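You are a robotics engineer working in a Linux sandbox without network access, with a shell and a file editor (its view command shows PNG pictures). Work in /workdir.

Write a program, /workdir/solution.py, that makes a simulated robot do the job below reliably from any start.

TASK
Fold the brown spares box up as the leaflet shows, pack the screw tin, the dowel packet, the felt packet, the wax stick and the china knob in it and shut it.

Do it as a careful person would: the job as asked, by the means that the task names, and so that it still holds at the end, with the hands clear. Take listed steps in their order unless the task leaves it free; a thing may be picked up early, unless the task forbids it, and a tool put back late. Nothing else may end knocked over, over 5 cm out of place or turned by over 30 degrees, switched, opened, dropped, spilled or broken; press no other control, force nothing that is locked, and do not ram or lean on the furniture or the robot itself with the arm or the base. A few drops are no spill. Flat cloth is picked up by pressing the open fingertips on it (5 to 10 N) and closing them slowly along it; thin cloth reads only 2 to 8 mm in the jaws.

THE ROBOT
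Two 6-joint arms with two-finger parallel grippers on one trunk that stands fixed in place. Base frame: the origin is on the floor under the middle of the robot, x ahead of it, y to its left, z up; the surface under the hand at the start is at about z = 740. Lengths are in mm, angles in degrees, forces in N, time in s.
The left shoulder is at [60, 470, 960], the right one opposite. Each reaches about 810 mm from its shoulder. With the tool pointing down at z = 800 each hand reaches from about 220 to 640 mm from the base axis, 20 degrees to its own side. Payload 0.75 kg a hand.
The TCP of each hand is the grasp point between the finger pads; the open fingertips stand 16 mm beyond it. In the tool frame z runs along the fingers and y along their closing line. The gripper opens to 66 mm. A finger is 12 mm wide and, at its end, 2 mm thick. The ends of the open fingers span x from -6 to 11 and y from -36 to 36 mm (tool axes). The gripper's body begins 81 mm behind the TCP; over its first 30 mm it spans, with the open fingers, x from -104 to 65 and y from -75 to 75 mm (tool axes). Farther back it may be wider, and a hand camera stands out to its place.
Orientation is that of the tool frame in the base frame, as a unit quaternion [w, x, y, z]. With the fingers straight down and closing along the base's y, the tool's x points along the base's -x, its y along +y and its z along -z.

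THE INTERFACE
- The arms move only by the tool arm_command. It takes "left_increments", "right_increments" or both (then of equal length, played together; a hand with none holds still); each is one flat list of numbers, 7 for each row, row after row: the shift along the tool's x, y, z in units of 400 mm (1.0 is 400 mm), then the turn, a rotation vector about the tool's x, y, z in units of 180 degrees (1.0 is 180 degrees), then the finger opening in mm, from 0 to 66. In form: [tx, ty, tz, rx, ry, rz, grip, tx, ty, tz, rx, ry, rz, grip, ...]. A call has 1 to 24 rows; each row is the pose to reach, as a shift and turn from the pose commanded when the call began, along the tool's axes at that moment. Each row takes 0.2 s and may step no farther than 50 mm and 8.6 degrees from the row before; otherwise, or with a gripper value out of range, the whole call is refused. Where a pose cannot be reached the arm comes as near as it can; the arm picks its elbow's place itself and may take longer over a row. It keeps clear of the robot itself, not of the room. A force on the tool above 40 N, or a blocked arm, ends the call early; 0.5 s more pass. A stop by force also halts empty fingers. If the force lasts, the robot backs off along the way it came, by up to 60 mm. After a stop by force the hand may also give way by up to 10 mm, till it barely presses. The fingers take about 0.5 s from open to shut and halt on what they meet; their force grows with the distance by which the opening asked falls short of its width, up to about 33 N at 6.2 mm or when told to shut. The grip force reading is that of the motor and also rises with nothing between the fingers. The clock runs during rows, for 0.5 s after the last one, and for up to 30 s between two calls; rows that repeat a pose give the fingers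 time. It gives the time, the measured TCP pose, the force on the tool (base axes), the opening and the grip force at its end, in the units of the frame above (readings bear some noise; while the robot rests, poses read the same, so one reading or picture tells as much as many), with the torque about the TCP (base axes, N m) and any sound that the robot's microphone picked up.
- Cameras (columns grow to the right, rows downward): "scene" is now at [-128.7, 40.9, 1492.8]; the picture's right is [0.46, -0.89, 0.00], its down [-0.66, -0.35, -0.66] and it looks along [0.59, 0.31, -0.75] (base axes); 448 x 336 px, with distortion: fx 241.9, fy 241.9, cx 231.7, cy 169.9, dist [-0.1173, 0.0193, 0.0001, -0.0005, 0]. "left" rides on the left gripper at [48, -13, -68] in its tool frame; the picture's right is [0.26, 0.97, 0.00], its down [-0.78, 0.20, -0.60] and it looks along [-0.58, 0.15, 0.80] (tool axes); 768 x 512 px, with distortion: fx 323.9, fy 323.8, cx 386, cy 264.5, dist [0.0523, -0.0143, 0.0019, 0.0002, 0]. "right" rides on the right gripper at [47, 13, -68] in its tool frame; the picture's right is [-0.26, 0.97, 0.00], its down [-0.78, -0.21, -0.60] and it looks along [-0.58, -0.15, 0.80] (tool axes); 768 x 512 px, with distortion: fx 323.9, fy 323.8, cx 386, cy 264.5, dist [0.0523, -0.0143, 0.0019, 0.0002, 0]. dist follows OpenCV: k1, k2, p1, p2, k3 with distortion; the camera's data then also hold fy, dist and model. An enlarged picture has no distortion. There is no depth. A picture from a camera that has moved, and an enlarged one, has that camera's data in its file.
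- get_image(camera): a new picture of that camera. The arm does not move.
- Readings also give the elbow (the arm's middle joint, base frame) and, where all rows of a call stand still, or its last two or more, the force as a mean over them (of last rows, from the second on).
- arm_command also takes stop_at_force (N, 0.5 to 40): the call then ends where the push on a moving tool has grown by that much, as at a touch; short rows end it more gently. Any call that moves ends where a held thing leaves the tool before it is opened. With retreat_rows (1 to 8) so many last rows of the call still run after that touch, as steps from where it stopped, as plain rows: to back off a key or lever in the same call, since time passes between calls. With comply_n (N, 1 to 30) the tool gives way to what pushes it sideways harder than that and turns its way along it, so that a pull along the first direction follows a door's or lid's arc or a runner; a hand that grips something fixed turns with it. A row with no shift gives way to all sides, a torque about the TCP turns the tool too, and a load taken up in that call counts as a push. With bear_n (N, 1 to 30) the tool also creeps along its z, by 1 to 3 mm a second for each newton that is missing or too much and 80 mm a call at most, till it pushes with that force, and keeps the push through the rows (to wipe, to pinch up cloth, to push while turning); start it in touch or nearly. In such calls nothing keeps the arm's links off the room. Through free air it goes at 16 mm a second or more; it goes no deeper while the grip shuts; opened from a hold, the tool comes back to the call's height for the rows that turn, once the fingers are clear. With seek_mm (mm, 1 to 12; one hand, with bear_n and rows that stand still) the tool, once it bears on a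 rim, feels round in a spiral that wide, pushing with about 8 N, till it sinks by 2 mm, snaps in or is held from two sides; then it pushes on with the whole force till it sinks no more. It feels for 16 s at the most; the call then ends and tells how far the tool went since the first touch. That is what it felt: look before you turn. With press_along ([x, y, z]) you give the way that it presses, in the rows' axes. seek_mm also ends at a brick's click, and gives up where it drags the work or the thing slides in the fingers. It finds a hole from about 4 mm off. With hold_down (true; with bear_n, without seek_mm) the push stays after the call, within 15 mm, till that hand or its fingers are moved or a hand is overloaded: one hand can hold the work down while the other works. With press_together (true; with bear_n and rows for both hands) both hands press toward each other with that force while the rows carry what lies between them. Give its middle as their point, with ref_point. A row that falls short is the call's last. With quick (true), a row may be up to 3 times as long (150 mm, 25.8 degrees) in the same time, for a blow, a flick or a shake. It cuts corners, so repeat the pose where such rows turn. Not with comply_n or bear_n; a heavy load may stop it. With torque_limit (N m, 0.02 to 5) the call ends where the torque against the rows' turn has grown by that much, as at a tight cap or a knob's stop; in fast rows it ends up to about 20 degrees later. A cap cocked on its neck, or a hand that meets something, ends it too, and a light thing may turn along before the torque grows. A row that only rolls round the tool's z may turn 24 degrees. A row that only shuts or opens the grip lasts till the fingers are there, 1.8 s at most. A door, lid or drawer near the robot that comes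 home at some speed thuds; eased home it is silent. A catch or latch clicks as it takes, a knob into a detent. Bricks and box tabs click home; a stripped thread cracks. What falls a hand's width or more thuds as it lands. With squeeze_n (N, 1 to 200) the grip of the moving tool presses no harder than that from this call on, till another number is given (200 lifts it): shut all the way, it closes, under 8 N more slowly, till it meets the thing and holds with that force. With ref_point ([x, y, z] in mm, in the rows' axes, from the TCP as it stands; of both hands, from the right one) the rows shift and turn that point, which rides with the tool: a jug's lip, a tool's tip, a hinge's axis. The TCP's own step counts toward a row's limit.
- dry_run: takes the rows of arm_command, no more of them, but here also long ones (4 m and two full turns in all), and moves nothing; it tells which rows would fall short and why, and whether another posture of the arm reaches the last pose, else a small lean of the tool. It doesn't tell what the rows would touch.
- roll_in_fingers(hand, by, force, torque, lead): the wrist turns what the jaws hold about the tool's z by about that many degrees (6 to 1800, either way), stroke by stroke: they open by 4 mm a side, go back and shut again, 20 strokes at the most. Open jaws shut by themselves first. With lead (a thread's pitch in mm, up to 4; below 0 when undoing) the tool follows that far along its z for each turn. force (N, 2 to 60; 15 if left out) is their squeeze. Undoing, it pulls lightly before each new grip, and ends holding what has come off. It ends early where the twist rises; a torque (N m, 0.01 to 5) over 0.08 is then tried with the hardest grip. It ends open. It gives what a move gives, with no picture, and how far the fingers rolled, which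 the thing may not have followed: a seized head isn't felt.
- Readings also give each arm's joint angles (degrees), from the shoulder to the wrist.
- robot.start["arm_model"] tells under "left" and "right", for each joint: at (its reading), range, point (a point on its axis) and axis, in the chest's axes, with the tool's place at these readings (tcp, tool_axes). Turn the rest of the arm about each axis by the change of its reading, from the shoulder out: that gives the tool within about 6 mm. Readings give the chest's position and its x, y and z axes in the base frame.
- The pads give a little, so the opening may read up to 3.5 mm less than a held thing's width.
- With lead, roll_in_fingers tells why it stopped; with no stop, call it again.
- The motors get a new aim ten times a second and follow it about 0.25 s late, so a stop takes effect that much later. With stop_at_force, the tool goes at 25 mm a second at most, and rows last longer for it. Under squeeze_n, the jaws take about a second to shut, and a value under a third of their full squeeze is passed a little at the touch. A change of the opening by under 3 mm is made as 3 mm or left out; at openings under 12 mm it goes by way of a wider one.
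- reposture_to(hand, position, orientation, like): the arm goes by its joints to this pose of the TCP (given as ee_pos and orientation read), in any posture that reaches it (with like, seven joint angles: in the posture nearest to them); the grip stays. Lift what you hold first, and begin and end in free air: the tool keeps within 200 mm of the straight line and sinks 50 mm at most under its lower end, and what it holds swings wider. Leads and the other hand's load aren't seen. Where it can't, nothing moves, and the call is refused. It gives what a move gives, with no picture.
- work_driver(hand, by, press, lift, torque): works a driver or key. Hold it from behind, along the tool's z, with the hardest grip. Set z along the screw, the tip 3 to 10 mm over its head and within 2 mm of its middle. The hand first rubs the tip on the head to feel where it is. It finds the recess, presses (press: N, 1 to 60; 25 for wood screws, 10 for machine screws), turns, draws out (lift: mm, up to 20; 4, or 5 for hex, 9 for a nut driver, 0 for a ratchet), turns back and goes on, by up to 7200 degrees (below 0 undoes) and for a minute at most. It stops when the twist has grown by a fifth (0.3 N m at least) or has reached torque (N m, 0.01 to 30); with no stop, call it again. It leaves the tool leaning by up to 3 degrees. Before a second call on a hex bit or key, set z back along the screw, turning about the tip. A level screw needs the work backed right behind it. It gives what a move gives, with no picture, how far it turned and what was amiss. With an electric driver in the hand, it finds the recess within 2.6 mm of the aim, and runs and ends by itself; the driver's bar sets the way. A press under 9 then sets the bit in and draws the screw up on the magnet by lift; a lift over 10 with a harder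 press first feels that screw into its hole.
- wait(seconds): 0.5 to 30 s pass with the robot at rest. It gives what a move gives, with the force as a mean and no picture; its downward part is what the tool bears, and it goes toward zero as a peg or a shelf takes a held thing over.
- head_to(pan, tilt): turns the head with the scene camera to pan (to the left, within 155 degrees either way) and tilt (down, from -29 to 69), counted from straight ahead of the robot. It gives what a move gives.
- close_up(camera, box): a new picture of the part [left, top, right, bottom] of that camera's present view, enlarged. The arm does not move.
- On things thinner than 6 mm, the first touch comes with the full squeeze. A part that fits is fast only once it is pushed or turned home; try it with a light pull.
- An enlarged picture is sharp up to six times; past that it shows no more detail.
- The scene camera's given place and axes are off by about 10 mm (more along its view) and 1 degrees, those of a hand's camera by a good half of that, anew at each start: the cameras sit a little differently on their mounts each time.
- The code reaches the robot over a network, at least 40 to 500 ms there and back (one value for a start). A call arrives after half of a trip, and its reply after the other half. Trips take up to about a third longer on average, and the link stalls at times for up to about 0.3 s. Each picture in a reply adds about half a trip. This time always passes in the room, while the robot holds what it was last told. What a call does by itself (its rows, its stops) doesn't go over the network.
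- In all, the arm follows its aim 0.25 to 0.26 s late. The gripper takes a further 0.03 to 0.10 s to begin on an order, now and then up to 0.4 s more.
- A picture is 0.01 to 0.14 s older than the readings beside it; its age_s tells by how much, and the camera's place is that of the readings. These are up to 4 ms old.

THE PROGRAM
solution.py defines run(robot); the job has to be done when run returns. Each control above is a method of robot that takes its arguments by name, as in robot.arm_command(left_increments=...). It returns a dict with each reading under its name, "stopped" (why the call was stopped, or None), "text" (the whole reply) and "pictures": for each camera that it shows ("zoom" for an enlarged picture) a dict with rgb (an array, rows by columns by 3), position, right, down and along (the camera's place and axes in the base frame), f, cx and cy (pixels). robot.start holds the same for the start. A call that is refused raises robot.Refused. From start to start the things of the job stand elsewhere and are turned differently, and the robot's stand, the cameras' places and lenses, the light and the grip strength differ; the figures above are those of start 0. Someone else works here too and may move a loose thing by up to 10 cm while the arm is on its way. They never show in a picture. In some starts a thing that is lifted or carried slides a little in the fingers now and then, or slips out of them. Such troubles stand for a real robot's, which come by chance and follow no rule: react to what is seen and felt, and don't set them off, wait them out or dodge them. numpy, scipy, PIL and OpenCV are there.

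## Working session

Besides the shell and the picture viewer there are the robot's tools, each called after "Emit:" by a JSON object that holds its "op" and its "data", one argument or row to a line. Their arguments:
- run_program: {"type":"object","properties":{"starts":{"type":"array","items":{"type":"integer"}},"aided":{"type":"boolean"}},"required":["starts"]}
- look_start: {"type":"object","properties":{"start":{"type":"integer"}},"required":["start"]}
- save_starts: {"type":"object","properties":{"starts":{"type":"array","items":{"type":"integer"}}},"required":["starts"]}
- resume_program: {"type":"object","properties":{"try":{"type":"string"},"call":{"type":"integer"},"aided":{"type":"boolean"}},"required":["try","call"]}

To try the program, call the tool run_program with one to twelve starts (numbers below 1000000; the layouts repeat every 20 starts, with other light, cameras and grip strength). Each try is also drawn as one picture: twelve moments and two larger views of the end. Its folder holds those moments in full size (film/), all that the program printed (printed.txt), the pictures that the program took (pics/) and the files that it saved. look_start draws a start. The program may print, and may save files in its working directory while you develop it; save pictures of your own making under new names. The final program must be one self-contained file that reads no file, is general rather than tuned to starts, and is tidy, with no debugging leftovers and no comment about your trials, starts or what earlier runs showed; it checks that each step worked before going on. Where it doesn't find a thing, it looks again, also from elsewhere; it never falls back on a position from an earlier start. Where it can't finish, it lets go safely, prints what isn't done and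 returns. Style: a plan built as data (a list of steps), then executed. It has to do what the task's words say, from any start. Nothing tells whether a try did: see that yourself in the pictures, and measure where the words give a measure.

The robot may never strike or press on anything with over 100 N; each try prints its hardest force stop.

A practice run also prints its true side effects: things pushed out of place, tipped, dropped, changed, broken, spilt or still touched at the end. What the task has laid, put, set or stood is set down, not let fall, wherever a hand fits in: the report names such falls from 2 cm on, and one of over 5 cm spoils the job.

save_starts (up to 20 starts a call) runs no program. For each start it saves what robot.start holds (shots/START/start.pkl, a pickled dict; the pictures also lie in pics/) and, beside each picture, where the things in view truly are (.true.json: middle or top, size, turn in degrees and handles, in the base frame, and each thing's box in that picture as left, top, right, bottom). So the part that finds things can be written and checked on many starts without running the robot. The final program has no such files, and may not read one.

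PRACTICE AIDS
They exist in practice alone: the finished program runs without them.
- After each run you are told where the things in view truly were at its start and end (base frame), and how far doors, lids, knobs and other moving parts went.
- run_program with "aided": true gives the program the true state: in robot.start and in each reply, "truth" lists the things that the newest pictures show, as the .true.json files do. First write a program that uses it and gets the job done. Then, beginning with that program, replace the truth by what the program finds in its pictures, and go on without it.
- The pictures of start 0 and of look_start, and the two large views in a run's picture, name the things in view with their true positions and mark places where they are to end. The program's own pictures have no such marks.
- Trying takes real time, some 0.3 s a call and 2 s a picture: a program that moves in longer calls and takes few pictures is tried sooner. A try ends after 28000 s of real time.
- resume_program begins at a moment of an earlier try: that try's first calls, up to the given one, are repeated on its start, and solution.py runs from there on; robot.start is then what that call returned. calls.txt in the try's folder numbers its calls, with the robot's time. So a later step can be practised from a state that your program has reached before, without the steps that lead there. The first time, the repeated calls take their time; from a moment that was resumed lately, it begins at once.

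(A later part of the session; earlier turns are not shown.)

```bash
cd /workdir; cat dev/arm.py dev/aid.py; cat dev/e1.py; cat calls.sh b.sh zm.sh
```

```text
def weight_torques(name, q):
    T, P, A = chain(name, q)
    masses = [((P[1] + P[2]) / 2, 0.8, 1), ((P[2] + P[3]) / 2, 0.7, 2), (0.6 * P[3] + 0.4 * T[:3, 3], 0.8, 5)]
    return np.array([sum(-9.81e-3 * m * ((p - P[j])[1] * A[j][0] - (p - P[j])[0] * A[j][1]) for p, m, link in masses if link >= j) for j in range(6)])

def lead(name, q, way, push=None):
    """How far the joints must be told beyond q to get there, against their sag and play, and to push with a force."""
    g = weight_torques(name, q)
    drag = np.array([.2, .6, .5, .1, .15, .03]); torque = drag * way
    if push is not None:
        T, P, A = chain(name, q); torque = torque + np.cross(A, T[:3, 3] - P) @ push / 1000
    side = np.clip(torque / drag, -1, 1)
    return (np.array([0, -.15, 0, 0, 0, 0]) - np.array([0, .17, .145, .5, .55, 0]) * g
            + side * (np.array([.19, .42, .41, .17, .22, .18]) + np.array([0, .09, 0, 0, 0, 0]) * np.abs(g))
            + (torque - drag * side) / np.array([3.5, 6.5, 6.5, .9, 1.8, .5]))
LOG = []

class Stopped(Exception):
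    pass

class Arm:
    def __init__(s, robot, name):
        s.robot, s.name = robot, name
        s.offset, s.shift, s.mount = np.zeros(6), np.zeros(3), MOUNT[name]
        s.way = np.zeros(6); s.trim = np.zeros(6); s.lost = False
        s.take(robot.start)
        s.sent = s.q.copy(); s.aim_q = s.q.copy(); s.grip = s.width
    def take(s, r):
        s.r = r
        if s.name + '_ee_pos' not in r: return
        q = np.delete(r[s.name + '_joint angles'], 2); T, P, A = chain(s.name, q)
        J = np.cross(A, T[:3, 3] - P).T * math.pi / 180
        s.q = q + J.T @ np.linalg.solve(J @ J.T + 16 * np.eye(3), np.array(r[s.name + '_ee_pos']) - T[:3, 3])
        s.width = r[s.name + '_grip_width']; s.force = np.array(r[s.name + '_ft_force'])
    def true(s, q):
        T = fk(s.name, q + s.offset); T[:3, 3] += s.shift
        return T
    @property
    def now(s): return s.true(s.q)
    @property
    def aim(s): return s.true(s.aim_q)
    def joints(s, T, near=None):
        q = ik(s.name, pose(T[:3, :3], T[:3, 3] - s.shift), None if near is None else near + s.offset)
        return None if q is None else q - s.offset
    def repost(s, T, q=None):
        q = s.joints(T) if q is None else q
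        way = np.sign(q - s.q); sent = q + lead(s.name, q, way); C = fk(s.name, sent)
        r = s.robot.reposture_to(hand=s.name, position=[float(a) for a in C[:3, 3]], orientation=matrix_quat(C[:3, :3]), like=[float(a) for a in np.insert(sent, 2, 0)])
        s.sent, s.aim_q, s.way, s.trim = sent, q, way, np.zeros(6); s.take(r); s.lost = False
        return r
    def send(s, rows, **kw):
        fine = []; q0, g0 = s.sent, s.grip
        for q, g in rows:
            d, a = gap(fk(s.name, q0), fk(s.name, q)); n = max(1, math.ceil(d / 45), math.ceil(a / 8))
            fine += [(q0 + (q - q0) * k / n, g0 + (g - g0) * k / n) for k in range(1, n + 1)]; q0, g0 = q, g
        rows = fine
        for i in range(0, len(rows), 24):
            part = rows[i:i + 24]; I = inv(fk(s.name, s.sent)); flat = []
            for sent, g in part:
                D = I @ fk(s.name, sent)
                flat += [*(D[:3, 3] / 400), *(rotvec(D[:3, :3]) / 180), min(66, max(0, g))]
            r = s.robot.arm_command(**{s.name + '_increments': [float(a) for a in flat]}, **kw)
            s.take(r); s.sent, s.grip = part[-1]
            if r['stopped']:
                s.sent = s.q.copy(); s.aim_q = s.q.copy(); s.lost = True; raise Stopped(r['stopped'][:90])
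        LOG.append((s.sent.copy(), s.q.copy(), s.way.copy(), s.aim_q.copy(), s.force.copy(), r[s.name + '_ft_torque']))
        return r
    def path(s, points, mm=25, deg=6.5, hold=1, push=None, **kw):
        rows = []; A, g0, q, anchor = s.aim, s.grip, s.aim_q, s.aim_q.copy()
        for w in points:
            B, g = w if isinstance(w, tuple) else (w, g0)
            d, a = gap(A, B); n = max(1, math.ceil(d / mm - 1e-6), math.ceil(a / deg - 1e-6))
            todo = [(i / n, 1 / n) for i in range(n, 0, -1)]
            while todo:
                f, step = todo.pop(); ahead = s.joints(blend(A, B, f), q)
                if ahead is None or (ahead < Q_LOW).any() or (ahead > Q_HIGH).any(): raise Stopped('out of reach %s' % ahead)
                if abs(ahead[3] - q[3]) > 6 and step > .02 / n:
                    todo += [(f, step / 2), (f - step / 2, step / 2)]; continue
                q = ahead; moved = np.abs(q - anchor) > 0.08
                s.way = np.where(moved, np.sign(q - anchor), s.way); anchor = np.where(moved, q, anchor)
                rows.append((q + lead(s.name, q, s.way, push) + s.trim, g0 + (g - g0) * f))
            A, g0 = B, g
        s.aim_q = q
        return s.send(rows + [rows[-1]] * hold, **kw)
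    def reaches(s, T, margin=3):
        q = s.joints(T)
        return q is not None and (q > Q_LOW + margin).all() and (q < Q_HIGH - margin).all()
    def wait(s, seconds): s.take(s.robot.wait(seconds=seconds))
    def go(s, T, grip=None, **kw):
        return s.path([(T, s.grip if grip is None else grip)], **kw)
    def error(s):
        return s.now[:3, 3] - s.aim[:3, 3], rotvec(s.now[:3, :3] @ s.aim[:3, :3].T)

CAL = {13: ([-0.75, -0.27, 0.51, 3.12, 0.61, -0.29], [4, 3.9, .6], [0.04, 0.23, -0.46, -2.49, 2.13, -7.02], (463.3, 361.9, .37)),
       1: ([0.96, 0.21, -0.28, -2.96, -1.34, -1.2], [-6.45, -1.75, 0], [0.33, 0.77, 0.11, 1.81, -3.14, -12.98], (451.2, 395.7, 5.94)),
       2: ([1.1, 0.14, -0.09, -4.1, 1.21, 1.44], [3.93, -4.22, .86], [0.03, 0.1, -0.65, 5.04, -3.16, -12.79], (431.8, 387.2, -4.68))}
def setup(robot, start):
    np.set_printoptions(precision=1, suppress=True, linewidth=200)
    L = Arm(robot, 'left'); o, sh, m, b = CAL[start]
    L.offset, L.shift, L.mount = np.array(o), np.array(sh), MOUNT['left'] @ nudge(np.array(m))
    return L, pose(rz(b[2]), (b[0], b[1], 741.4))
DOWN = frame(-Z, Y)

def truth(r):
    return {t['name'].replace('brown spares box ', ''): t for t in r.get('truth', [])}
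def show(L, tag, B=None, r=None):
    T = truth(r or L.r); b = T.get('brown spares box', {})
    ang = {''.join(w[0] for w in n.split()) + ('d' if n == 'lid' else ''): t['now'] for n, t in T.items() if 'now' in t and abs(t['now']) > .4}
    print(tag, 'err', L.error()[0], 'w', L.width, 'gf', L.r[L.name + '_finger_force'], 'F', L.force, 'box', b.get('centre'), b.get('yaw'), b.get('tilt'), ang, [l for l in L.r['text'].split('\n') if not l.startswith(('left_','right_','time_s','chest','head pan','left joints allow','right joints allow'))] or '')
def peek(robot, box=None):
    r = robot.get_image(camera='scene') if box is None else robot.close_up(camera='scene', box=box)
    return r
def zoom_at(robot, P, size=110):
    p = Picture(robot.start['pictures']['scene']); u, v = p.project(apply(inv(p.given), P))
    return robot.close_up(camera='scene', box=[int(u - size / 2), int(v - size * .375), int(u + size / 2), int(v + size * .375)])
def at(R, point, target):
    return pose(R, np.asarray(target, float) - R @ np.asarray(point, float))

def cs(a): return math.cos(math.radians(a)), math.sin(math.radians(a))
ANG = {n: 0.0 for n in NAMES}
def true_state(r):
    T = truth(r)
    for n, t in T.items():
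        if n in ANG and 'now' in t: ANG[n] = t['now']
    PP = panel_poses(ANG); A = []; W = []
    if 'brown spares box' in T: A.append((0, 0, 0)); W.append(T['brown spares box']['centre'])
    for n, t in T.items():
        if n in ANG and 'pivot' in t:
            par, a, way, poly = PANELS[n]; chain_ = []
            while par != 'base': chain_.append(par); par = PANELS[par][0]
            if all(p in T for p in chain_) and 'ear' not in n and 'wing' not in n:
                A.append(apply(PP[n], (a[0], 0, 0) if way[0] else (0, a[1], 0))); W.append(t['pivot'])
    A, W = np.array(A, float)[:, :2], np.array(W, float)[:, :2]
    a, w = A - A.mean(0), W - W.mean(0)
    yaw = math.degrees(math.atan2((a[:, 0] * w[:, 1] - a[:, 1] * w[:, 0]).sum(), (a * w).sum())) if len(A) > 1 else T['brown spares box']['yaw']
    R = rz(yaw); p = W.mean(0) - R[:2, :2] @ A.mean(0)
    B = pose(R, (*p, 741.5))
    for hidden, child in (('front wall', 'wall top'), ('front wall', 'inner wall'), ('back wall', 'lid')):
        if hidden not in T and child in T:
            q = apply(inv(B), T[child]['pivot']); ANG[hidden] = math.degrees(math.atan2(q[2], abs(q[1]) - 81.6))
            if child == 'inner wall': ANG[hidden] -= math.degrees(math.atan2(6.8 * cs(ANG['wall top'])[1], 55 + 6.8 * cs(ANG['wall top'])[0]))
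    return B, dict(ANG)
SHORT = {n: ''.join(w[0] for w in n.split()) + ('d' if n == 'lid' else '') for n in NAMES}
def show(L, tag, r=None):
    r = r or L.r; B, A = true_state(r); b = truth(r).get('brown spares box', {})
    extra = [l for l in L.r['text'].split('\n') if not l.startswith(('left_', 'right_', 'time_s', 'chest', 'head pan', 'left joints allow', 'right joints allow', 'stops so', 'stopped'))]
    print(tag, 'e', L.error()[0].round().astype(int), 'w%.0f g%.0f' % (L.width, L.r[L.name + '_finger_force']), 'F', L.force.round().astype(int),
          'B %.0f %.0f %.0f' % (B[0, 3], B[1, 3], math.degrees(math.atan2(B[1, 0], B[0, 0]))), 't%s' % b['tilt'] if b.get('tilt') else '',
          ' '.join('%s=%.0f' % (SHORT[n], a) for n, a in A.items() if abs(a) > 1.5 and SHOWN.get(n) != round(a)), extra or '')
    SHOWN.update({n: round(a) for n, a in A.items()})
SHOWN = {}

def state(L):
    L.robot.get_image(camera='left'); r1 = L.robot.wait(seconds=.5); true_state(r1)
    L.robot.get_image(camera='scene'); L.take(L.robot.wait(seconds=.5)); r = dict(truth=r1['truth'] + L.r['truth'])
    B, A = true_state(r); print('  =', ' '.join('%s=%.0f' % (SHORT[n], a) for n, a in A.items() if abs(a) > 1.5 and SEEN.get(n) != round(a)), end=' | '); SEEN.update({n: round(a) for n, a in A.items()})
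    return B, A
SEEN = {}
def attempt(L, f):
    try: f()
    except Stopped as e: 
        show(L, 'STOP %s' % str(e).replace('(left hand)', '')[11:64]); recover(L); STOPS.append(e)
        if len(STOPS) > 3: raise SystemExit
STOPS = []
def crease(L, name, B):
    parent, point, way, poly = PANELS[name]; poly = np.array(poly)
    length = ((poly - point) @ way).max()
    if 'wing' in name: point = (point[0], 222)
    if name == 'inner wall': length = 53.4
    if name == 'wall top': length = 60.2
    if name == 'front wall': length = 56.4 + 6.8 * cs(ANG['wall top'])[0]
    c = Crease(B, point, way, length, 1)
    if name in ('inner wall', 'wall top'): c.deepest = 45
    def poses(turn):
        c.turn = turn; return [c.tool(a, 60, (-10, 0), -1) for a in (0, 25, 50)]
    c.turn = turn_for(L, poses)
    if way[1]: c.h += 10 * inv(B)[:3, :3] @ c.tool(0, 0, (0, 0), 1)[:3, 0]
    return c
def raise_flap(L, name, top=146, goal=80, wait=6, tries=6):
    for i in range(tries):
        B, A = state(L); b = A['inner wall'] + A['wall top'] if name in ('inner wall', 'wall top') else A[name]; c = crease(L, name, B)
        if b >= goal: break
        attempt(L, lambda: lift(L, c, W=56 if name == 'inner wall' else 66) if b < 7 else squeeze(L, c, b, top, wait=wait))
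def fold_ear(L, name, goal=86, tries=2):
    for i in range(tries):
        B, A = state(L)
        if A[name] >= goal: break
        attempt(L, lambda: ear(L, B, name, A))
def pack_aided(L, B):
    Arm(L.robot,'right').repost(pose(DOWN,(350,-450,1000)))
    for name, spot, w in (('screw tin', (-45, 32), 49), ('dowel packet', (38, 32), 34), ('felt packet', (-52, -32), 40), ('wax stick', (2, -30), 22), ('china knob', (52, -32), 33)):
        t = dict(ITEMS1)[name]; p = np.array([*t[:2], 745.5]); yaw = t[2]
        for tilt in range(0, 50, 5):
            R = rz(yaw + 180) @ ry(tilt) @ DOWN; R = R @ rz(180)
            if L.reaches(at(R, (3.3, 0, 16), p + 70 * Z), 8) and L.reaches(at(R, (3.3, 0, 16), p), 8): break
        G = at(R, (3.3, 0, 16), p + Z * tilt * .12); up = lambda T, h: pose(T[:3, :3], T[:3, 3] + h * Z)
        (travel(L, up(G, 85), 66, 950) if w == 49 else L.path([(up(G, 85), 66)], mm=35)); L.path([G], mm=12); L.path([(G, 0)], hold=6, squeeze_n=8); show(L, name + str(tilt))
        D = at(rz(90) @ ry(tilt) @ DOWN @ rz(180), (3.3, 0, 16), apply(B, (*spot, 3 + tilt * .12)))
        L.path([up(G, 85), up(D, 85)], mm=35); L.path([D], mm=12); L.path([(D, L.width + 14)], hold=3); L.path([up(D, 85)])
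ITEMS1 = {'screw tin': (453, 96, -96), 'dowel packet': (359, 80, -90), 'felt packet': (442, 12, -104), 'wax stick': (347, -35, -101), 'china knob': (437, -66, -96)}
def run(robot):
    L,B=setup(robot,1); L.lost=True; ANG.update({'front wall':89.5,'wall top':85,'inner wall':94})
    B,A=state(L); attempt(L,lambda:slide(L,B,pose(rz(0),(430,340,741.5))))
    raise_flap(L,'lid flap',95,45,wait=1,tries=3)
    for n in ('left lid wing','right lid wing'): raise_flap(L,n,150,84,wait=1,tries=4)
    B,A=state(L); attempt(L,lambda:slide(L,B,pose(rz(0),(430,390,741.5))))
    B,A=state(L); attempt(L,lambda:tip_up(L,B))
    B,A=state(L); attempt(L,lambda:pack_aided(L,B))
    B,A=state(L); attempt(L,lambda:shut(L,B,A))
#!/bin/bash
# numbers of the calls just before each look of a run
cd /workdir; d=${1:-$(ls -d runs/* | sort | tail -1)}; echo $d; awk '/get_image/{n++; if(n%2) printf "%d ", $1-1}' $d/calls.txt; echo
#!/bin/bash
cd /workdir; cat "${@/#/dev/}" > solution.py; python3 -m py_compile solution.py
#!/bin/bash
# montage of the zooms of the newest (or given) run
cd /workdir; d=${3:-$(ls -d runs/* | sort | tail -1)}; python3 mont.py v/m.png ${1:-3} ${2:-420} $(ls $d/pics/*zoom.png) && echo $d $(ls $d/pics/*zoom.png | wc -l)
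```

```bash
cd /workdir; cat dev/fold.py dev/box.py
```

```text
class Crease:
    """The upright plane across a level hinge: s runs outward from the hinge, z up."""
    def __init__(c, B, point, out, length, turn):
        c.deepest = length + 3
        c.B, c.h, c.o, c.length, c.turn = B, np.array([*point, 0.0]), np.array([*out, 0.0]), length, turn
    def on(c, b, r=None, side=1.5):
        cb, sb = cs(b)
        return (c.length if r is None else r) * np.array([cb, sb]) + side * np.array([sb, -cb])
    def shifted(c, s):
        c = copy.copy(c); c.h = c.h + s * c.o
        return c
    def read(c, L, finger):
        p = apply(inv(c.B) @ L.now, (3.3, finger * c.turn * L.width / 2, 16)) - c.h
        return np.array([p @ c.o, p[2]])
    def tool(c, lean, w, tip, finger, back=0.0):
        """Pose with the inner (-1) or outer (1) fingertip at tip, leaning inward by lean."""
        ca, sa = cs(lean); R = frame(-Z * ca + c.o * sa, c.o * c.turn)
        return c.B @ at(R, (3.3, finger * c.turn * w / 2, 16 - back), c.h + c.o * tip[0] + Z * tip[1])

def bear(L, points, force, **kw):
    """Runs through the points pressing down, and corrects the press by what is felt on the way."""
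    for i in range(0, len(points), 3):
        L.path(points[i:i + 3], hold=0, push=-Z * (force + L.extra), **kw)
        L.extra = np.clip(L.extra + .6 * (force - L.force[2]), -10, 12)

def touch(L, c, lean, W, tip, finger):
    """Sets one fingertip down lightly and tells the height at which it is read there."""
    L.path([c.tool(lean, W, (tip[0], tip[1] + 5), finger)], hold=0)
    L.path([c.tool(lean, W, (tip[0], tip[1] - 1), finger)], mm=2, push=-Z * 6, hold=2)
    return c.read(L, finger)[1]

def lift(L, c, by=42, W=66, press=16):
    n = c.length
    travel(L, c.tool(2, W, (n + 5 - W, 70), -1), W)
    zp = touch(L, c, 2, W, (n + 1 - W, 1.4), -1)
    L.path([c.tool(2, W, (n + 1 - W, 7), -1)], hold=0)
    zo = touch(L, c, -6, W, (n + 7, -1.4), 1)
    level = -math.degrees(math.asin((zp - zo) / W))
    L.path([c.tool(-6, W, (n + 7, zo + .4), 1)]); L.path([c.tool(-6, W, (n - 5, zo + .4), 1)], mm=2)
    edge, ze = c.read(L, 1); p = np.array([edge - W, zp])
    L.path([c.tool(-6, W, (edge, zo), 1), c.tool(level - .4, W, (edge, zo), 1)], deg=2, push=-Z * 8)
    L.path([(c.tool(level - .4, W - 1, p, -1), W - 6)], hold=4, squeeze_n=7, push=-Z * 14)
    w = L.width + 1; d = w - n
    def P(a, up=0, g=None):
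        ca, sa = cs(a - level); x = d * ca + math.sqrt(n * n - (d * sa) ** 2)
        return c.tool(a, g or x, p + [0, up], -1), g or x - 6
    L.path([P(level + a) for a in (1, 2, 3.5)], hold=0, push=-Z * press, squeeze_n=7)
    bear(L, [P(a) for a in np.arange(3, by + .1, 3)], press); L.wait(2); show(L, 'lifted')
    L.path([P(by * (1 - .7 * f), 8 * f, 66) for f in np.linspace(.1, 1, 6)], hold=0, squeeze_n=200)
    L.path([c.tool(0, 66, p + [0, 65], -1)])

def squeeze_plan(c, b0, d, top, most=46):
    """(angle, lean, opening) while the outer finger folds the flap toward the inner one, which stands d inside the crease."""
    p = np.array([-d, 1.5]); h = (c.on(b0) - p)[1]; out = []
    for b in np.arange(b0, top + .1, 1.0):
        v = c.on(b) - p; a = math.degrees(math.atan2(v[1], v[0]) - math.asin(min(1, h / np.linalg.norm(v))))
        if out and b > 90 + out[-1][1] - 20: a = out[-1][1] + .6
        if a > most and 90 + most - b > 42: break
        a = min(a, most); ca, sa = cs(a); cb, sb = cs(b)
        if b < 90 + a + 5: w = v @ [ca, sa] - .098 * (v @ [-sa, ca])
        else: w = ((c.on(b, 0) - p) @ [sb, -cb]) / (ca * sb - sa * cb)
        if b > 100 and (c.on(b, side=-1.5) - p) @ [ca, sa] < -.098 * (v @ [-sa, ca]) - 1: break
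        out.append((b, a, w))
    return np.array(out)

def thin(plan, deg=4, mm=3.2):
    keep = [plan[0]]
    for row in plan[1:]:
        if abs(row[1] - keep[-1][1]) >= deg or abs(row[2] - keep[-1][2]) >= mm: keep.append(row)
    return np.array(keep + [plan[-1]])

def squeeze(L, c, b0, top=146, most=44, wait=6):
    e = c.on(b0); d = 66 + .098 * e[1] - e[0]; nudge = 3 if d < c.deepest else 0; d = min(d - 1, c.deepest); p = np.array([-d, 1.5])
    plan = thin(squeeze_plan(c, b0, d, top if d > 28 else min(top, 122), most))
    c = c.shifted(-nudge); out = e[0] + nudge + 7 - 66
    travel(L, c.tool(-1, 66, (out, max(70, e[1] + 12)), -1))
    L.path([c.tool(-1, 66, (out, max(5, e[1] - 8)), -1)], mm=15, hold=0); L.path([c.tool(-1, 66, p + [0, 3.5], -1)], mm=4)
    L.path([c.tool(0, 66, p, -1)], mm=2); L.path([c.tool(0, 66, p, -1)], push=-Z * 16)
    for part, f, press in ((plan[plan[:, 0] < 100], 9, 20), (plan[plan[:, 0] >= 100], 20, 20)):
        bear(L, [(c.tool(a, w - 2, p, -1), max(0, w - 3)) for b, a, w in part], press, squeeze_n=f)
    L.wait(wait if plan[-1][0] > top - 5 else 2); show(L, 'sq%.0f' % plan[-1][0])
    b, a, w = plan[-1]
    L.path([(c.tool(a * (1 - .75 * f), w + (66 - w) * f, p, -1), w + (66 - w) * f) for f in np.linspace(0, 1, 9)], hold=0, push=-Z * 8, squeeze_n=200)
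    L.path([(c.tool(a * .2, 66, p + [0, 15], -1), 66), (c.tool(0, 66, (max(-40, p[0]), 70), -1), 66)])

def recover(L):
    for i in range(3):
        try:
            T = L.aim; back = pose(T[:3, :3], T[:3, 3] - 12 * T[:3, 2] + Z * 8)
            L.path([(back, 66), (pose(T[:3, :3], back[:3, 3] - 50 * T[:3, 2] + 40 * Z), 66)], mm=8, squeeze_n=200); return
        except Stopped as e: print('again', e)

def ear_plan(B, name, A, top=150, lean=2):
    side, (_, v0), (_, sv), poly = PANELS[name]; su = np.sign(poly[0][0]); e0 = A[name]; turn = -su * sv
    H = np.array([su * 96.4, v0]); S = inv(B @ panel_poses(A)[side])
    polar = lambda r, e: H + r * np.array([-su * cs(e)[1], sv * cs(e)[0]])
    room = min(1, (64.5 - 53 * max(0, cs(A[side])[0])) / 70); gamma = min(e0 + min(50, math.degrees(math.asin(room))), 105); P = polar(70, gamma); out = []
    for phi in np.arange(e0 - 40, 170, 2.0):
        o = polar(np.interp(phi - gamma, (10, 50), (46, 44)), phi) - P; w = np.linalg.norm(o); tilt = np.interp(phi, (52, 80), (14, 0))
        if w > 66 and phi > gamma: break
        if w > 67.5: continue
        w = min(w, 66); R = Crease(np.eye(4), P, unit(o), 0, turn).tool(lean, w, (0, 0), -1)[:3, :3] @ ry(tilt)
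        T = B @ at(R, (-1.7, -turn * w / 2, 16), (*P, 1.5))
        F = apply(S @ T, np.concatenate([finger_corners(w, turn, d)[4:] for d in range(2, 66, 3)]))
        r = np.hypot(F[:, 2], F[:, 1] - v0); e = np.degrees(np.arctan2(F[:, 2], sv * (F[:, 1] - v0)) + 1.4 / r)
        ok = in_polygon(poly, np.column_stack([F[:, 0], v0 + sv * r])); k = np.argmax(np.where(ok, e, -99))
        out.append((T, w, e[k], abs(F[k, 0]) - 96.4, r[k]))
        if e[k] >= top: break
    return turn, out

def ear(L, B, name, A, top=148, wait=5, press=22):
    turn, plan = ear_plan(B, name, A, top)
    plan = plan[:([L.reaches(r[0], 6) for r in plan] + [False]).index(False)]
    keep = [plan[0]]
    for row in plan[1:]:
        if abs(row[1] - keep[-1][1]) >= 3.1 or gap(row[0], keep[-1][0])[1] > 5: keep.append(row)
    keep.append(plan[-1]); T, w = plan[0][:2]; o = T[:3, 1] * turn * [1, 1, 0]
    mv = lambda T, d: pose(T[:3, :3], T[:3, 3] + d)
    travel(L, mv(T, Z * 70 + o * 9), w)
    L.path([mv(T, Z * 40 + o * 9), mv(T, Z * 8)], mm=10, hold=0); L.path([T], mm=3)
    L.path([T], push=-Z * press)
    for i in range(0, len(keep), 6):
        bear(L, [r[:2] for r in keep[i:i + 6]], press)
    L.wait(wait); show(L, 'ear%.0f' % plan[-1][2])
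    back = [r[:2] for r in keep[::-1] if r[2] > .6 * plan[-1][2] - 15]
    L.path(back, push=-Z * 8, hold=0)
    L.path([mv(back[-1][0], Z * 75)])

def travel(L, T, w=66, height=910):
    L.extra = 0.0
    if gap(L.aim, T)[1] > 60 or gap(L.aim, T)[0] > 60 or L.lost:
        up = lambda T: pose(T[:3, :3], (*T[:2, 3], max(T[2, 3], height)))
        L.path([(up(L.aim), w)], hold=0); L.repost(up(T))
    L.path([(T, w)])

def turn_for(L, poses):
    """The way round of the hand that keeps the wrist farthest from its limits."""
    def room(turn):
        qs = [L.joints(T) for T in poses(turn)]
        return -999 if any(q is None for q in qs) else min(np.minimum(q - Q_LOW, Q_HIGH - q)[[3, 5]].min() for q in qs)
    return max((1, -1), key=room)

def roll(L, c, fw, wt, say=True, x=42, extra=10):
    """Stands the front wall up by its top and turns the inner wall down behind the ears."""
    V = lambda a: np.array(cs(a)); out = c.B[:3, :3] @ c.o
    def spot(fw, th, x): return 55 * V(fw) + x * V(th) + 1.4 * V(th - 90)
    def go(points, tag, push=0, drag=0, **kw):
        for again in range(3):
            try: L.path(points, mm=5, deg=3, hold=0, push=-Z * push - out * drag, **kw); break
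            except Stopped as e:
                print(L.r['stopped'][:40]); points = points[-1:]
                if 'held' not in str(e): raise
        if say: print((c.read(L, -1) - [(apply(inv(c.B), true_state(L.r)[0][:3, 3])) @ c.o, 0]).round(), end=' '); show(L, tag)
    p = spot(fw, fw + wt, x); W = 60
    travel(L, c.tool(-6, W, p + [8, 20], -1), W); L.path([c.tool(-6, W, p + [2, 3], -1)], mm=5)
    way = [c.tool(-6, W, spot(fw + (90 - fw) * f, fw + wt + (180 - fw - wt) * f, x) - [extra * f, 0], -1) for f in np.linspace(0, 1, 9)]
    go(way[:7], 'tip'); go(way[7:], 'tip')
    B, A = true_state(L.r); c.B = B; r = -6.8 - c.read(L, -1)[0]
    def P(a):
        p = np.array([-6.8, 55]) + r * V(180 + a) + 1.4 * V(90 + a); w = 4 - p[0] - 2.6 * a / 90
        return c.tool(0, w, p, -1), w
    for a in (10, 20, 35, 50, 65, 78, 90): go([P(a - 5), P(a)], 'a%d' % a, 5 if a < 60 else 0)
    go([(L.aim, 0)] * 3, 'shut')
    L.wait(1); show(L, 'held'); go([(L.aim, 40)], 'open'); L.path([pose(L.aim[:3, :3], L.aim[:3, 3] + 90 * Z)])

def take_front(L, B, depth=30):
    c = Crease(B, (0, -81.6), (0, -1), 55, 1)
    c.turn = turn_for(L, lambda t: [Crease(B, (0, -81.6), (0, -1), 55, t).tool(a, 0, (-3, 30), 1) for a in (0, 45, 90)])
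    c.h += 3.3 * inv(B)[:3, :3] @ c.tool(0, 0, (0, 0), 1)[:3, 0] * 0
    T = c.tool(0, 0, (-3.4, 55 - depth), 1)
    travel(L, c.tool(0, 0, (-3.4, 75), 1), 36); L.path([T], mm=12); L.path([(T, 0)], hold=4, squeeze_n=12)
    return c

def slide(L, B, goal):
    c = take_front(L, B); hold = inv(B) @ L.aim
    L.path([goal @ hold], mm=15); show(L, 'slid')
    L.path([(L.aim, 36)], hold=2); L.path([pose(L.aim[:3, :3], L.aim[:3, 3] + 60 * Z)])

def tip_up(L, B, top=100):
    c = take_front(L, B); L.path([(L.aim, 0)], squeeze_n=200); hold = inv(B) @ L.aim; h = np.array([0, 81.6, 0])
    def P(a, sink=0):
        R = rx(-a); return B @ pose(R, h - R @ h - sink * Z) @ hold
    for a in range(25, top + 1, 25):
        L.path([P(x, 3 * min(1, x / 20)) for x in range(a - 20, a + 1, 5)], hold=1); show(L, 'tip%d' % a)
    L.path([P(x, 3 * min(1, x / 20)) for x in range(top, -1, -5)]); show(L, 'down')
    L.path([(L.aim, 36)], hold=2); L.path([pose(L.aim[:3, :3], L.aim[:3, 3] + 60 * Z)])

def shut(L, B, A):
    """Pushes the lid over with one finger and steers its flap in with the other."""
    V = lambda a: np.array(cs(a)); c = Crease(B, (0, 81.6), (0, 1), 0, 1)
    def poses(t): c.turn = t; return [c.tool(a, 0, p, 1) for a, p in ((-20, (170, 100)), (0, (0, 200)), (25, (-150, 60)))]
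    c.turn = turn_for(L, poses); y0 = B[1, 3]
    def go(points, tag, push=0, **kw):
        L.path(points, mm=10, deg=4, hold=0, push=-Z * push, **kw); print(c.read(L, 1).round(), end=' '); show(L, tag)
        c.B = true_state(L.r)[0]
        if abs(c.B[1, 3] - y0) > 60: raise Stopped('           slides')
    K = lambda bw, ld, r=153.6: 54.8 * V(bw) + r * V(bw + ld) + 1.4 * V(bw + ld - 90)
    bw, ld = A['back wall'], A['lid']; p = K(bw, ld)
    travel(L, c.tool(-15, 66, p + [30, 60], 1), 66, 1000); L.path([c.tool(-20, 66, p + [5, -22], 1)])
    go([c.tool(-20, 66, K(b, 8) + [-8, -20], 1) for b in np.linspace(bw, 55, 4)], 'b55')
    go([c.tool(-20, 66, K(65, 10, 138), 1), c.tool(-15, 66, K(78, 11, 135), 1), c.tool(-10, 66, K(90, 13, 131), 1)], 'b90')
    def both(l, f, r, at=130):
        a = K(90, l, at); b = K(90, l) - 1.4 * V(l) + r * V(90 + l + f) + 1.4 * V(l + f); d = a - b; w = min(66, np.linalg.norm(d))
        return c.tool(math.degrees(math.atan2(d[1], d[0])), w, a, 1), w
    for l, a, r in ((30, -8, 128), (45, -8, 128), (60, -8, 134)): go([c.tool(a, 66, K(90, l - k, r), 1) for k in (10, 5, 0)], 'l%d' % l)
    go([c.tool(a, 66, K(90, 62, 134), 1) for a in (0, 16)], 'over')
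    go([both(62, 65, 44, 134), both(63, 80, 38, 133)], 'flap'); go([both(64, 92, 33, 132), both(66, 104, 28)] + [both(66, 104, 28)] * 2, 'flap')
    go([both(l, 104, 28) for l in (69, 72, 75)], 'in')
    go([(c.tool(15, 66, K(90, 76, 130), 1), 66)] * 2, 'free')
    for l in (83, 91): go([c.tool(8, 66, K(90, l, 130), 1)], 'l%d' % l)
    go([L.aim] * 3, 'press', 12); L.path([pose(L.aim[:3, :3], L.aim[:3, 3] + 100 * Z)], mm=8); show(L, 'off')
    for t in (1, 10, 30, 30): L.wait(t); state(L); print(ANG['lid'], ANG['back wall'], ANG['lid flap'])

CARD = 2.8
TABLE = 740.0
def mirrored(half):
    return half + [(-u, v) for u, v in reversed(half)]
def flip(poly, su, sv):
    return [(su * u, sv * v) for u, v in poly]
EAR = [(99.3, 78.2), (149.9, 78.2), (149.9, 118), (140.5, 138.4), (99.3, 138.4)]
WING = [(92.3, 143), (97.5, 143), (110.5, 150.5), (122, 163), (131.5, 178), (139.3, 194.5), (139.3, 265.2), (94, 283), (92.3, 283)]
SIDE_WALL = [(96.4, -78.2), (151.7, -78.2), (151.7, 78.2), (96.4, 78.2)]
# name: parent, a point of the hinge, the way the panel points from it when flat, outline in the flat blank
PANELS = {
    'base': (None, None, None, mirrored([(96.4, -81.6), (96.4, 81.6)])),
    'left side': ('base', (-96.4, 0), (-1, 0), flip(SIDE_WALL, -1, 1)),
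    'right side': ('base', (96.4, 0), (1, 0), SIDE_WALL),
    'left front ear': ('left side', (0, -78.2), (0, -1), flip(EAR, -1, -1)),
    'right front ear': ('right side', (0, -78.2), (0, -1), flip(EAR, 1, -1)),
    'left back ear': ('left side', (0, 78.2), (0, 1), flip(EAR, -1, 1)),
    'right back ear': ('right side', (0, 78.2), (0, 1), EAR),
    'front wall': ('base', (0, -81.6), (0, -1), mirrored([(96.4, -81.6), (96.4, -136.6)])),
    'wall top': ('front wall', (0, -136.6), (0, -1), mirrored([(93.8, -136.6), (93.8, -143.4)])),
    'inner wall': ('wall top', (0, -143.4), (0, -1), mirrored([(93.8, -143.4), (91, -196.8), (71.2, -196.8), (69.7, -199.8), (36.6, -199.8), (35, -196.8)])),
    'back wall': ('base', (0, 81.6), (0, 1), mirrored([(96.4, 81.6), (96.4, 136.4)])),
    'lid': ('back wall', (0, 136.4), (0, 1), mirrored([(92.3, 136.4), (92.3, 290)])),
    'left lid wing': ('lid', (-92.3, 0), (-1, 0), flip(WING, -1, 1)),
    'right lid wing': ('lid', (92.3, 0), (1, 0), WING),
    'lid flap': ('lid', (0, 290), (0, 1), mirrored([(87.6, 290), (75.8, 337)])),
}
NAMES = list(PANELS)

def panel_poses(angles):
    """Where each panel's flat coordinates go in the box's frame."""
    T = {'base': np.eye(4)}
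    for name in NAMES[1:]:
        parent, at, way, _ = PANELS[name]
        a = angles.get(name, 0.0)
        R = ry(-way[0] * a) if way[0] else rx(way[1] * a); p = np.array([*at, 0.0])
        T[name] = T[parent] @ pose(R, p - R @ p)
    return T

def outline_samples(step=4.0):
    """Points on the cut edges: panel, edge number, place, direction and outward normal."""
    rows = []; edge = 0
    polys = {n: np.array(PANELS[n][3], np.float32) for n in NAMES}
    for k, name in enumerate(NAMES):
        poly = polys[name]
        for a, b in zip(poly, np.roll(poly, -1, 0)):
            length = np.linalg.norm(b - a); d = (b - a) / length; n = np.array([d[1], -d[0]])
            if cv2.pointPolygonTest(poly, tuple(map(float, (a + b) / 2 + 0.3 * n)), False) > 0: n = -n
            count = int(round(length / step)); edge += 1
            for f in (np.arange(count) + 0.5) / max(count, 1):
                p = a + (b - a) * f
                near = [o for o in NAMES if o != name and cv2.pointPolygonTest(polys[o], tuple(map(float, p + 0.5 * n)), False) > 0]
                if not near: rows.append((k, edge, *p, *d, *n))
    return np.array(rows)
OUTLINE = outline_samples()

def in_polygon(poly, P):
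    a = np.asarray(poly, float); b = np.roll(a, -1, 0); x, y = P[:, :1], P[:, 1:2]
    cross = ((a[:, 1] > y) != (b[:, 1] > y)) & (x < a[:, 0] + (y - a[:, 1]) * (b[:, 0] - a[:, 0]) / (b[:, 1] - a[:, 1] + 1e-9))
    return cross.sum(1) % 2 == 1

def depth_along(T, rays):
    """For rays from the camera: the multiple of each ray at which it first meets a panel, and that panel."""
    best = np.full(len(rays), np.inf); which = np.full(len(rays), -1)
    for k, name in enumerate(NAMES):
        I = inv(T[name]); o = I[:3, 3]; d = rays @ I[:3, :3].T
        s = -o[2] / (d[:, 2] + 1e-9)
        hit = (s > 0) & (s < best) & in_polygon(PANELS[name][3], o[:2] + s[:, None] * d[:, :2])
        best[hit] = s[hit]; which[hit] = k
    return best, which

def finger_mask(pic, mount, width):
    mask = np.zeros((pic.h, pic.w), np.uint8); I = inv(mount)
    for sign in (-1, 1):
        for C in (finger_corners(width, sign, 55), np.array([[x, sign * (width / 2 + y), z] for x, z in ((22, -36), (30, -48), (-24, -40), (-28, -60), (26, -58)) for y in (4, 27)])):
            P = apply(I, np.concatenate([C + (C[j] - C) * f for j in range(len(C)) for f in (0, .25, .5)]))
            P = P[P[:, 2] > 8]
            cv2.fillConvexPoly(mask, cv2.convexHull(np.clip(pic.project(P), -2000, 2000).astype(np.int32)), 1)
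    dark = cv2.morphologyEx((pic.rgb.max(2) < 75).astype(np.uint8), cv2.MORPH_OPEN, np.ones((5, 5), np.uint8))
    return cv2.dilate(mask | dark, np.ones((9, 9), np.uint8))
```

```bash
cd /workdir; cat dev/vis.py; cat t3.py; cat t5.py; cat lib.py; ./calls.sh runs/079_start1; tail -30 runs/079_start1/printed.txt; ls runs/079_start1 runs/079_start1/film
```

```text
from scipy.ndimage import map_coordinates, gaussian_filter1d

def nudge(x):
    return pose(from_rotvec(x[:3]), x[3:6])

class Picture:
    def __init__(s, p):
        s.rgb = p['rgb']; s.f, s.fy, s.cx, s.cy = p['f'], p.get('fy', p['f']), p['cx'], p['cy']
        s.dist = np.array(p.get('dist', np.zeros(5)), float)
        s.given = pose(frame(p['along'], p['down']), p['position'])
        s.h, s.w = s.rgb.shape[:2]
        s.log = np.log(cv2.GaussianBlur(s.rgb.astype(np.float32), (0, 0), 0.8) + 12)
    def project(s, P):
        z = np.maximum(P[..., 2], 1.0); x, y = P[..., 0] / z, P[..., 1] / z
        k1, k2, p1, p2 = s.dist[:4]; r = np.minimum(x * x + y * y, 2.6); k = 1 + k1 * r + k2 * r * r
        return np.stack([s.f * (x * k + 2 * p1 * x * y + p2 * (r + 2 * x * x)) + s.cx,
                         s.fy * (y * k + p1 * (r + 2 * y * y) + 2 * p2 * x * y) + s.cy], -1)
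    def inside(s, uv, margin=3):
        return (uv[..., 0] > margin) & (uv[..., 0] < s.w - 1 - margin) & (uv[..., 1] > margin) & (uv[..., 1] < s.h - 1 - margin)
    def sample(s, image, uv):
        uv = uv.astype(np.float32).reshape(len(uv), -1, 2)
        return cv2.remap(image, uv[..., 0] - PIXEL, uv[..., 1] - PIXEL, cv2.INTER_LINEAR, borderMode=cv2.BORDER_REPLICATE)

PIXEL = 0.0
MOUNT = {'left': pose(frame([-.577, .153, .802], [-.778, .205, -.597]), [47.4, -12.5, -68.4]),
         'right': pose(frame([-.577, -.153, .802], [-.778, -.205, -.597]), [47.4, 12.5, -68.4])}
FINGER = dict(xp=8.4, xm=-1.7, t=1.63, bp=0.2, bm=0.356, ao=0.44, ai=0.098, h=0.04)

def finger_corners(width, sign, back, F=FINGER):
    h = width / 2 + F['h']
    return np.array([[x, sign * y, 16 - d] for d in (0, back) for x, y in (
        (F['xp'] + F['bp'] * d, h + F['t'] + F['ao'] * d), (F['xp'] + F['bp'] * d, h + F['ai'] * d),
        (F['xm'] - F['bm'] * d, h + F['ai'] * d), (F['xm'] - F['bm'] * d, h + F['t'] + F['ao'] * d))])

def finger_outline(width, mount):
    """(sign, corner a, corner b, fraction) of points on the fingers' silhouettes."""
    out = []
    for sign in (-1, 1):
        P = apply(inv(mount), finger_corners(width, sign, 40)); xy = P[:, :2] / P[:, 2:]
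        hull = cv2.convexHull(xy.astype(np.float32), returnPoints=False)[:, 0]
        for a, b in zip(hull, np.roll(hull, -1)):
            if min(a, b) < 4:
                n = int(np.linalg.norm(xy[a] - xy[b]) * 324 / (3 if max(a, b) < 4 else 8))
                out += [(sign, a, b, f) for f in np.linspace(0, 1, n + 2)[1:-1]]
    return np.array(out)

def finger_points(width, outline, F=FINGER):
    C = np.array([finger_corners(width, -1, 40, F), finger_corners(width, 1, 40, F)])
    k = (outline[:, 0] > 0).astype(int); A, B = C[k, outline[:, 1].astype(int)], C[k, outline[:, 2].astype(int)]
    return A + (B - A) * outline[:, 3:], (B - A) / np.linalg.norm(B - A, axis=1)[:, None]

def finger_edges(pic, width, mount, reach, F=FINGER):
    outline = finger_outline(width, mount); P, D = finger_points(width, outline, F); I = inv(mount)
    uv = pic.project(apply(I, P)); t = pic.project(apply(I, P + 0.2 * D)) - uv
    n = np.stack([t[:, 1], -t[:, 0]], 1) / np.linalg.norm(t, axis=1)[:, None]
    steps = np.arange(-reach - 2, reach + 2.1, 0.5)
    line = np.exp(pic.sample(pic.log, uv[:, None] + n[:, None] * steps[:, None])).mean(2)
    slope = gaussian_filter1d(line, 2, axis=1, order=1) * 2
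    inner = np.roll(line, 6, axis=1)
    slope = np.where(inner < 105, slope, 0)[:, 4:-4]; k = slope.argmax(1)
    ok = (slope.max(1) > 8) & pic.inside(uv, 8) & (k > 0) & (k < slope.shape[1] - 1)
    i = np.flatnonzero(ok); a, b, c = slope[i, k[i] - 1], slope[i, k[i]], slope[i, k[i] + 1]
    offset = steps[4:-4][k[i]] + 0.25 * (a - c) / np.minimum(a - 2 * b + c, -1e-6)
    return outline[i], uv[i] + n[i] * offset[:, None], n[i]

def fit_mount(name, shots, F=FINGER):
    x = np.zeros(6); sigma = np.array([.4] * 3 + [4, 4, 10])
    for reach in (40, 25, 12, 6, 3):
        found = [finger_edges(pic, w, MOUNT[name] @ nudge(x), reach, F) for pic, w in shots]
        points = [finger_points(w, f[0], F)[0] for f, (_, w) in zip(found, shots)]
        def residual(x):
            I = inv(MOUNT[name] @ nudge(x))
            return np.concatenate([((pic.project(apply(I, P)) - uv) * n).sum(1) for (pic, _), P, (_, uv, n) in zip(shots, points, found)] + [x / sigma * 0.5])
        fit = least_squares(residual, x, loss='cauchy', f_scale=reach / 5); x = fit.x
    return MOUNT[name] @ nudge(x), x, fit.fun[:-6]
from lib import *; use('base.py','kin.py','vis.py','box.py')
def pic(e): return Picture({**e['pic'],'rgb':cv2.imdecode(e['pic']['rgb'],1)})
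TR={13:(463.3,361.9,.37),1:(451.2,395.7,5.94),2:(431.8,387.2,-4.68)}
S=OUTLINE
slit=((abs(abs(S[:,2])-97.5)<2)&(abs(S[:,3])<138))|((S[:,0]==11)&(S[:,3]<143))
S=S[~slit]
def pts(C,S):
    o=inv(C)[:3,3]; vis=((o[:2]-S[:,2:4])*S[:,6:8]).sum(1)>0
    return np.c_[S[:,2:4],np.where(vis,-CARD/2,CARD/2)]
def fitflat(p,C0,mask):
    # C0: box in camera
    x=np.zeros(6); chroma=(p.log[...,2]-0.4*p.log[...,0]).astype('f4'); chroma=cv2.GaussianBlur(chroma,(0,0),1.5)
    gx=cv2.Sobel(chroma,cv2.CV_32F,1,0)/8; gy=cv2.Sobel(chroma,cv2.CV_32F,0,1)/8; m=np.hypot(gx,gy); k=(1-mask)/np.maximum(m,.02)
    G=np.dstack([cv2.GaussianBlur(gx*k,(0,0),3),cv2.GaussianBlur(gy*k,(0,0),3)])
    best=(-1,)
    for a in (-6,-3,0,3,6):
      for sc in (-15,0,15):
        C=pose(rz(a),(0,0,sc))@C0; P=pts(C,S); Pc=apply(C,P); uv=p.project(Pc); n=p.project(apply(C,P+np.c_[S[:,6:8],0*S[:,0]]*.2))-uv; t=p.project(apply(C,P+np.c_[S[:,4:6],0*S[:,0]]*.2))-uv
        nn=np.stack([t[:,1],-t[:,0]],1); nn/=np.linalg.norm(nn,axis=1)[:,None]; nn*=np.sign((nn*n).sum(1))[:,None]
        ok=p.inside(uv,-30)&(Pc[:,2]>20); sh=np.stack(np.meshgrid(np.arange(-60,61,3),np.arange(-60,61,3)),-1).reshape(-1,2)
        U=uv[ok][:,None]+sh; g=p.sample(G,U)*p.inside(U)[...,None]; sc_=(g*nn[ok][:,None]).sum((0,2)); j=sc_.argmax()
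        if sc_[j]>best[0]: best=(sc_[j],pose(from_rotvec(np.degrees([-sh[j,1]/p.f,sh[j,0]/p.f,0])*.85))@C)
    C1=best[1]
    for reach in (14,9,6,4,3):
        C=nudge(x)@C1; P=pts(C,S); Pc=apply(C,P); uv=p.project(Pc); n=p.project(apply(C,P+np.c_[S[:,6:8],0*S[:,0]]*.2))-uv; t=p.project(apply(C,P+np.c_[S[:,4:6],0*S[:,0]]*.2))-uv
        nn=np.stack([t[:,1],-t[:,0]],1); nn/=np.linalg.norm(nn,axis=1)[:,None]; nn*=np.sign((nn*n).sum(1))[:,None]
        st=np.arange(-reach-1,reach+1.1,.5); U=uv[:,None]+nn[:,None]*st[:,None]
        line=p.sample(p.log,U).mean(2); sl=gaussian_filter1d(line,1.5,axis=1,order=1)*2; sl[(p.sample(mask,U)>0)|~p.inside(U)]=0
        k=sl[:,1:-1].argmax(1)+1; i=np.flatnonzero((sl.max(1)>.015)&(Pc[:,2]>20)&(k>1)&(k<len(st)-2)&(p.sample(mask,uv)[:,0]==0))
        a,b,c=sl[i,k[i]-1],sl[i,k[i]],sl[i,k[i]+1]; tgt=uv[i]+nn[i]*(st[k[i]]+.25*(a-c)/np.minimum(a-2*b+c,-1e-6))[:,None]
        f=lambda x:np.r_[((p.project(apply(nudge(x)@C1,P[i]))-tgt)*nn[i]).sum(1),x/[2,2,2,10,10,10]]
        r=least_squares(f,x,loss='cauchy',f_scale=reach/4); x=r.x
    return nudge(x)@C1,(i,P[i],tgt,nn[i]),r.fun[:-6]
if __name__=='__main__':
  out=[]; ims=[]
  for s in (13,1,2):
    log=pickle.load(open(f'runs/007_start{s}/log.pkl','rb'))
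    M,x,r=fit_mount('left',[(pic(e),w) for e,w in zip(log[:3],(66,45,25))]); print(x)
    B=pose(rz(TR[s][2]),(*TR[s][:2],741.4))
    for e in log[12:]:
        p=pic(e); read=p.given@inv(MOUNT['left']); mask=finger_mask(p,M,66)
        C,ob,res=fitflat(p,inv(read@M)@B,mask); true=B@inv(C)@inv(M)
        print(s,ik('left',read).round(0),len(res),np.median(abs(res)).round(2),true[:3,3]-read[:3,3],rotvec(true[:3,:3]@read[:3,:3].T))
        out.append(dict(s=s,read=read,cmd=e['cmd'],C=C,ob=ob,M=M,B=B,pic={k:getattr(p,k) for k in('f','fy','cx','cy','dist')},med=np.median(abs(res))))
        im=p.rgb.copy(); im[mask>0]//=2
        for u in p.project(apply(C,pts(C,S))): cv2.circle(im,tuple(np.clip(np.round(u),-99,999).astype(int)),1,(255,0,0),-1)
        ims.append(im)
  pickle.dump(out,open('flat.pkl','wb'))
  cv2.imwrite('v/m.png',np.vstack([np.hstack(ims[k:k+2]) for k in (0,2)])[:,:,::-1])
from t3 import *
D=pickle.load(open('flat2.pkl','rb'))
def grav(q):
    T,P,A=chain('left',q); m=[(P[1]*.5+P[2]*.5,.8,1),(P[2]*.5+P[3]*.5,.7,2),(P[3]*.6+T[:3,3]*.4,.8,5)]
    return np.array([sum(np.cross(p-P[j],[0,0,-9.81*w])@A[j]/1000 for p,w,l in m if l>=j) for j in range(6)])
for s in (13,1,2):
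    E=[d for d in D if d['s']==s]
    for d in E: d['g']=grav(d['q']); d['lag']=ik('left',d['cmd'])-d['q']
    for mode in (0,1,2,3):
        def f(v):
            out=[]
            for d in E:
                T=pose(rz(v[15]),v[6:9]+[450,380,0]-rz(v[15])@[450,380,0])@fk('left',d['q']+v[:6]+(mode>0)*v[16:22]*d['g']+(mode>1)*v[22:28]*np.sign(d['lag']))@nudge(v[9:15])
                true=d['B']@inv(d['C'])@inv(d['M']); out+=[true[:3,3]-T[:3,3],rotvec(true[:3,:3]@T[:3,:3].T)*3]
            return np.concatenate(out+[v[:6]/5,v[6:9]/(20 if mode<3 else .5),v[9:12]/.5,v[12:15]/1,[v[15]/.1],v[16:]/2])
        r=least_squares(f,np.zeros(28),loss='soft_l1'); e=r.fun[:6*len(E)].reshape(-1,6)
        print(s,mode,'rms',np.median(abs(e),0)*1.48,'off',r.x[:6],r.x[6:9],r.x[9:15],r.x[16:22],r.x[22:])
print(np.array([d['lag'] for d in E])[:10])
import pickle,glob,json,os,sys
def use(*fs):
    g=sys._getframe(1).f_globals
    for f in fs: exec(compile(open('/workdir/dev/'+f).read(),f,'exec'),g)
    g['np'].set_printoptions(precision=2,suppress=True,linewidth=200)
runs/079_start1
0 25 41 58 75 91 117 134 154 168 188 211 232 255 259 282 301 324 349 365 381 399 417 438 456 471 489 504 520 536 558 570 595 611 615 640 655 675 679 705 724 742 746 758 774 816 839 844 849 854 
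  = rlw=71 | sq149 e [-2  0 -1] w22 g0 F [ 6  1 17] B 436 323 -2  rlw=154 
  = rlw=88 |   =  | slid e [ 0 -1 -1] w9 g14 F [ 3 -3 -2] B 432 389 0  wt=88 rlw=88 
  = wt=88 iw=91 | tip25 e [1 0 1] w9 g22 F [ 2 -1 -1] B 434 408 -0 t21 wt=89 iw=91 bw=12 
tip50 e [ 1 -2  4] w10 g22 F [-5 -4  7] B 434 446 -1 t40 rs=89 rbe=80 wt=91 iw=90 bw=21 
tip75 e [1 1 4] w10 g22 F [-3 -2  4] B 433 486 -1 t67 lbe=88 rbe=88 wt=89 iw=92 bw=62 ld=6 
tip100 e [ 1  3 11] w10 g22 F [-4 -1 15] B 433 530 -1 t93 lbe=91 rbe=90 bw=90 
down e [0 1 0] w8 g20 F [-3  1  0] B 432 390 0 t1 lbe=85 rbe=84 bw=31 
  = rs=89 lbe=85 rbe=84 wt=89 iw=92 bw=31 ld=5 | screw tin0 e [-2  0 -1] w48 g6 F [-2  0  3] B 433 390 0  ld=5 
dowel packet0 e [-2  0 -2] w33 g6 F [-2  4  3] B 428 390 0  ls=89 bw=30 
felt packet15 e [ 0 -1 -3] w0 g0 F [0 3 5] B 427 390 0   
wax stick5 e [-1  1 -3] w21 g7 F [0 0 4] B 427 390 0   
china knob45 e [ 1 -2  0] w32 g6 F [-3  4  1] B 427 390 0   
  = ls=89 lfe=90 rfe=90 rbe=82 iw=90 bw=26 | [ 95. 161.] b55 e [1 1 0] w66 g0 F [ 4  2 -1] B 439 392 -1  lfe=90 rfe=90 lbe=87 rbe=87 iw=90 bw=54 ld=9 llw=86 
[-27. 185.] b90 e [0 1 2] w66 g0 F [2 1 0] B 438 392 -1  lbe=90 rbe=90 fw=89 bw=88 ld=14 
[-62. 167.] l30 e [1 1 1] w66 g1 F [0 1 2] B 438 391 -1  fw=90 bw=90 ld=29 
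[-86. 150.] l45 e [1 4 3] w66 g1 F [-1  3  9] B 438 391 -1  ld=42 lf=46 
[-100.  141.] l60 e [ 3 14 17] w67 g3 F [-8  9 32] B 440 384 -1  ld=47 lf=40 
[-117.  120.] over e [1 1 1] w66 g0 F [-3  3  1] B 441 378 0  bw=91 ld=60 llw=87 lf=45 
[-115.  120.] flap e [ 0 -2  1] w58 g6 F [-4  2  2] B 442 378 -1  bw=90 ld=61 lf=55 
[-110.  117.] flap e [ 0 -1  1] w56 g6 F [-4  1  2] B 442 379 -1  bw=85 ld=68 lf=63 
[-119.  100.] in e [ 0 -2  3] w56 g6 F [-3  0  2] B 443 379 -1  bw=86 ld=75 llw=88 lf=64 
[-126.   88.] free e [0 0 1] w66 g1 F [ 3 -1  0] B 443 383 -1  bw=90 ld=76 lf=41 
[-130.   73.] l83 e [ 1 -1  1] w65 g0 F [ 3 -2  0] B 443 383 -1  ld=82 
[-130.   61.] l91 e [2 0 7] w66 g1 F [-2  0 12] B 443 383 -1  ld=88 lf=15 
[-130.   61.] press e [2 0 7] w66 g1 F [ 0  0 22] B 443 383 -1   
off e [-1 -1  0] w66 g0 F [-1  1 -2] B 443 383 -1  bw=83 ld=59 llw=87 lf=35 
  = lbe=90 rbe=90 bw=82 ld=58 lf=35 | 58.1 82.0 35.0
  = ld=57 | 57.3 81.7 35.1
  = bw=81 lf=36 | 56.6 80.55378387500498 36.1
  = ld=56 | 56.4 80.55378387500498 36.4
runs/079_start1:
calls.txt
film
film.png
pics
printed.txt
solution.py

runs/079_start1/film:
00_903s.png
01_924s.png
02_984s.png
03_1023s.png
04_1069s.png
05_1118s.png
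06_1188s.png
07_1208s.png
08_1303s.png
09_1386s.png
10_1432s.png
11_1467s.png
```

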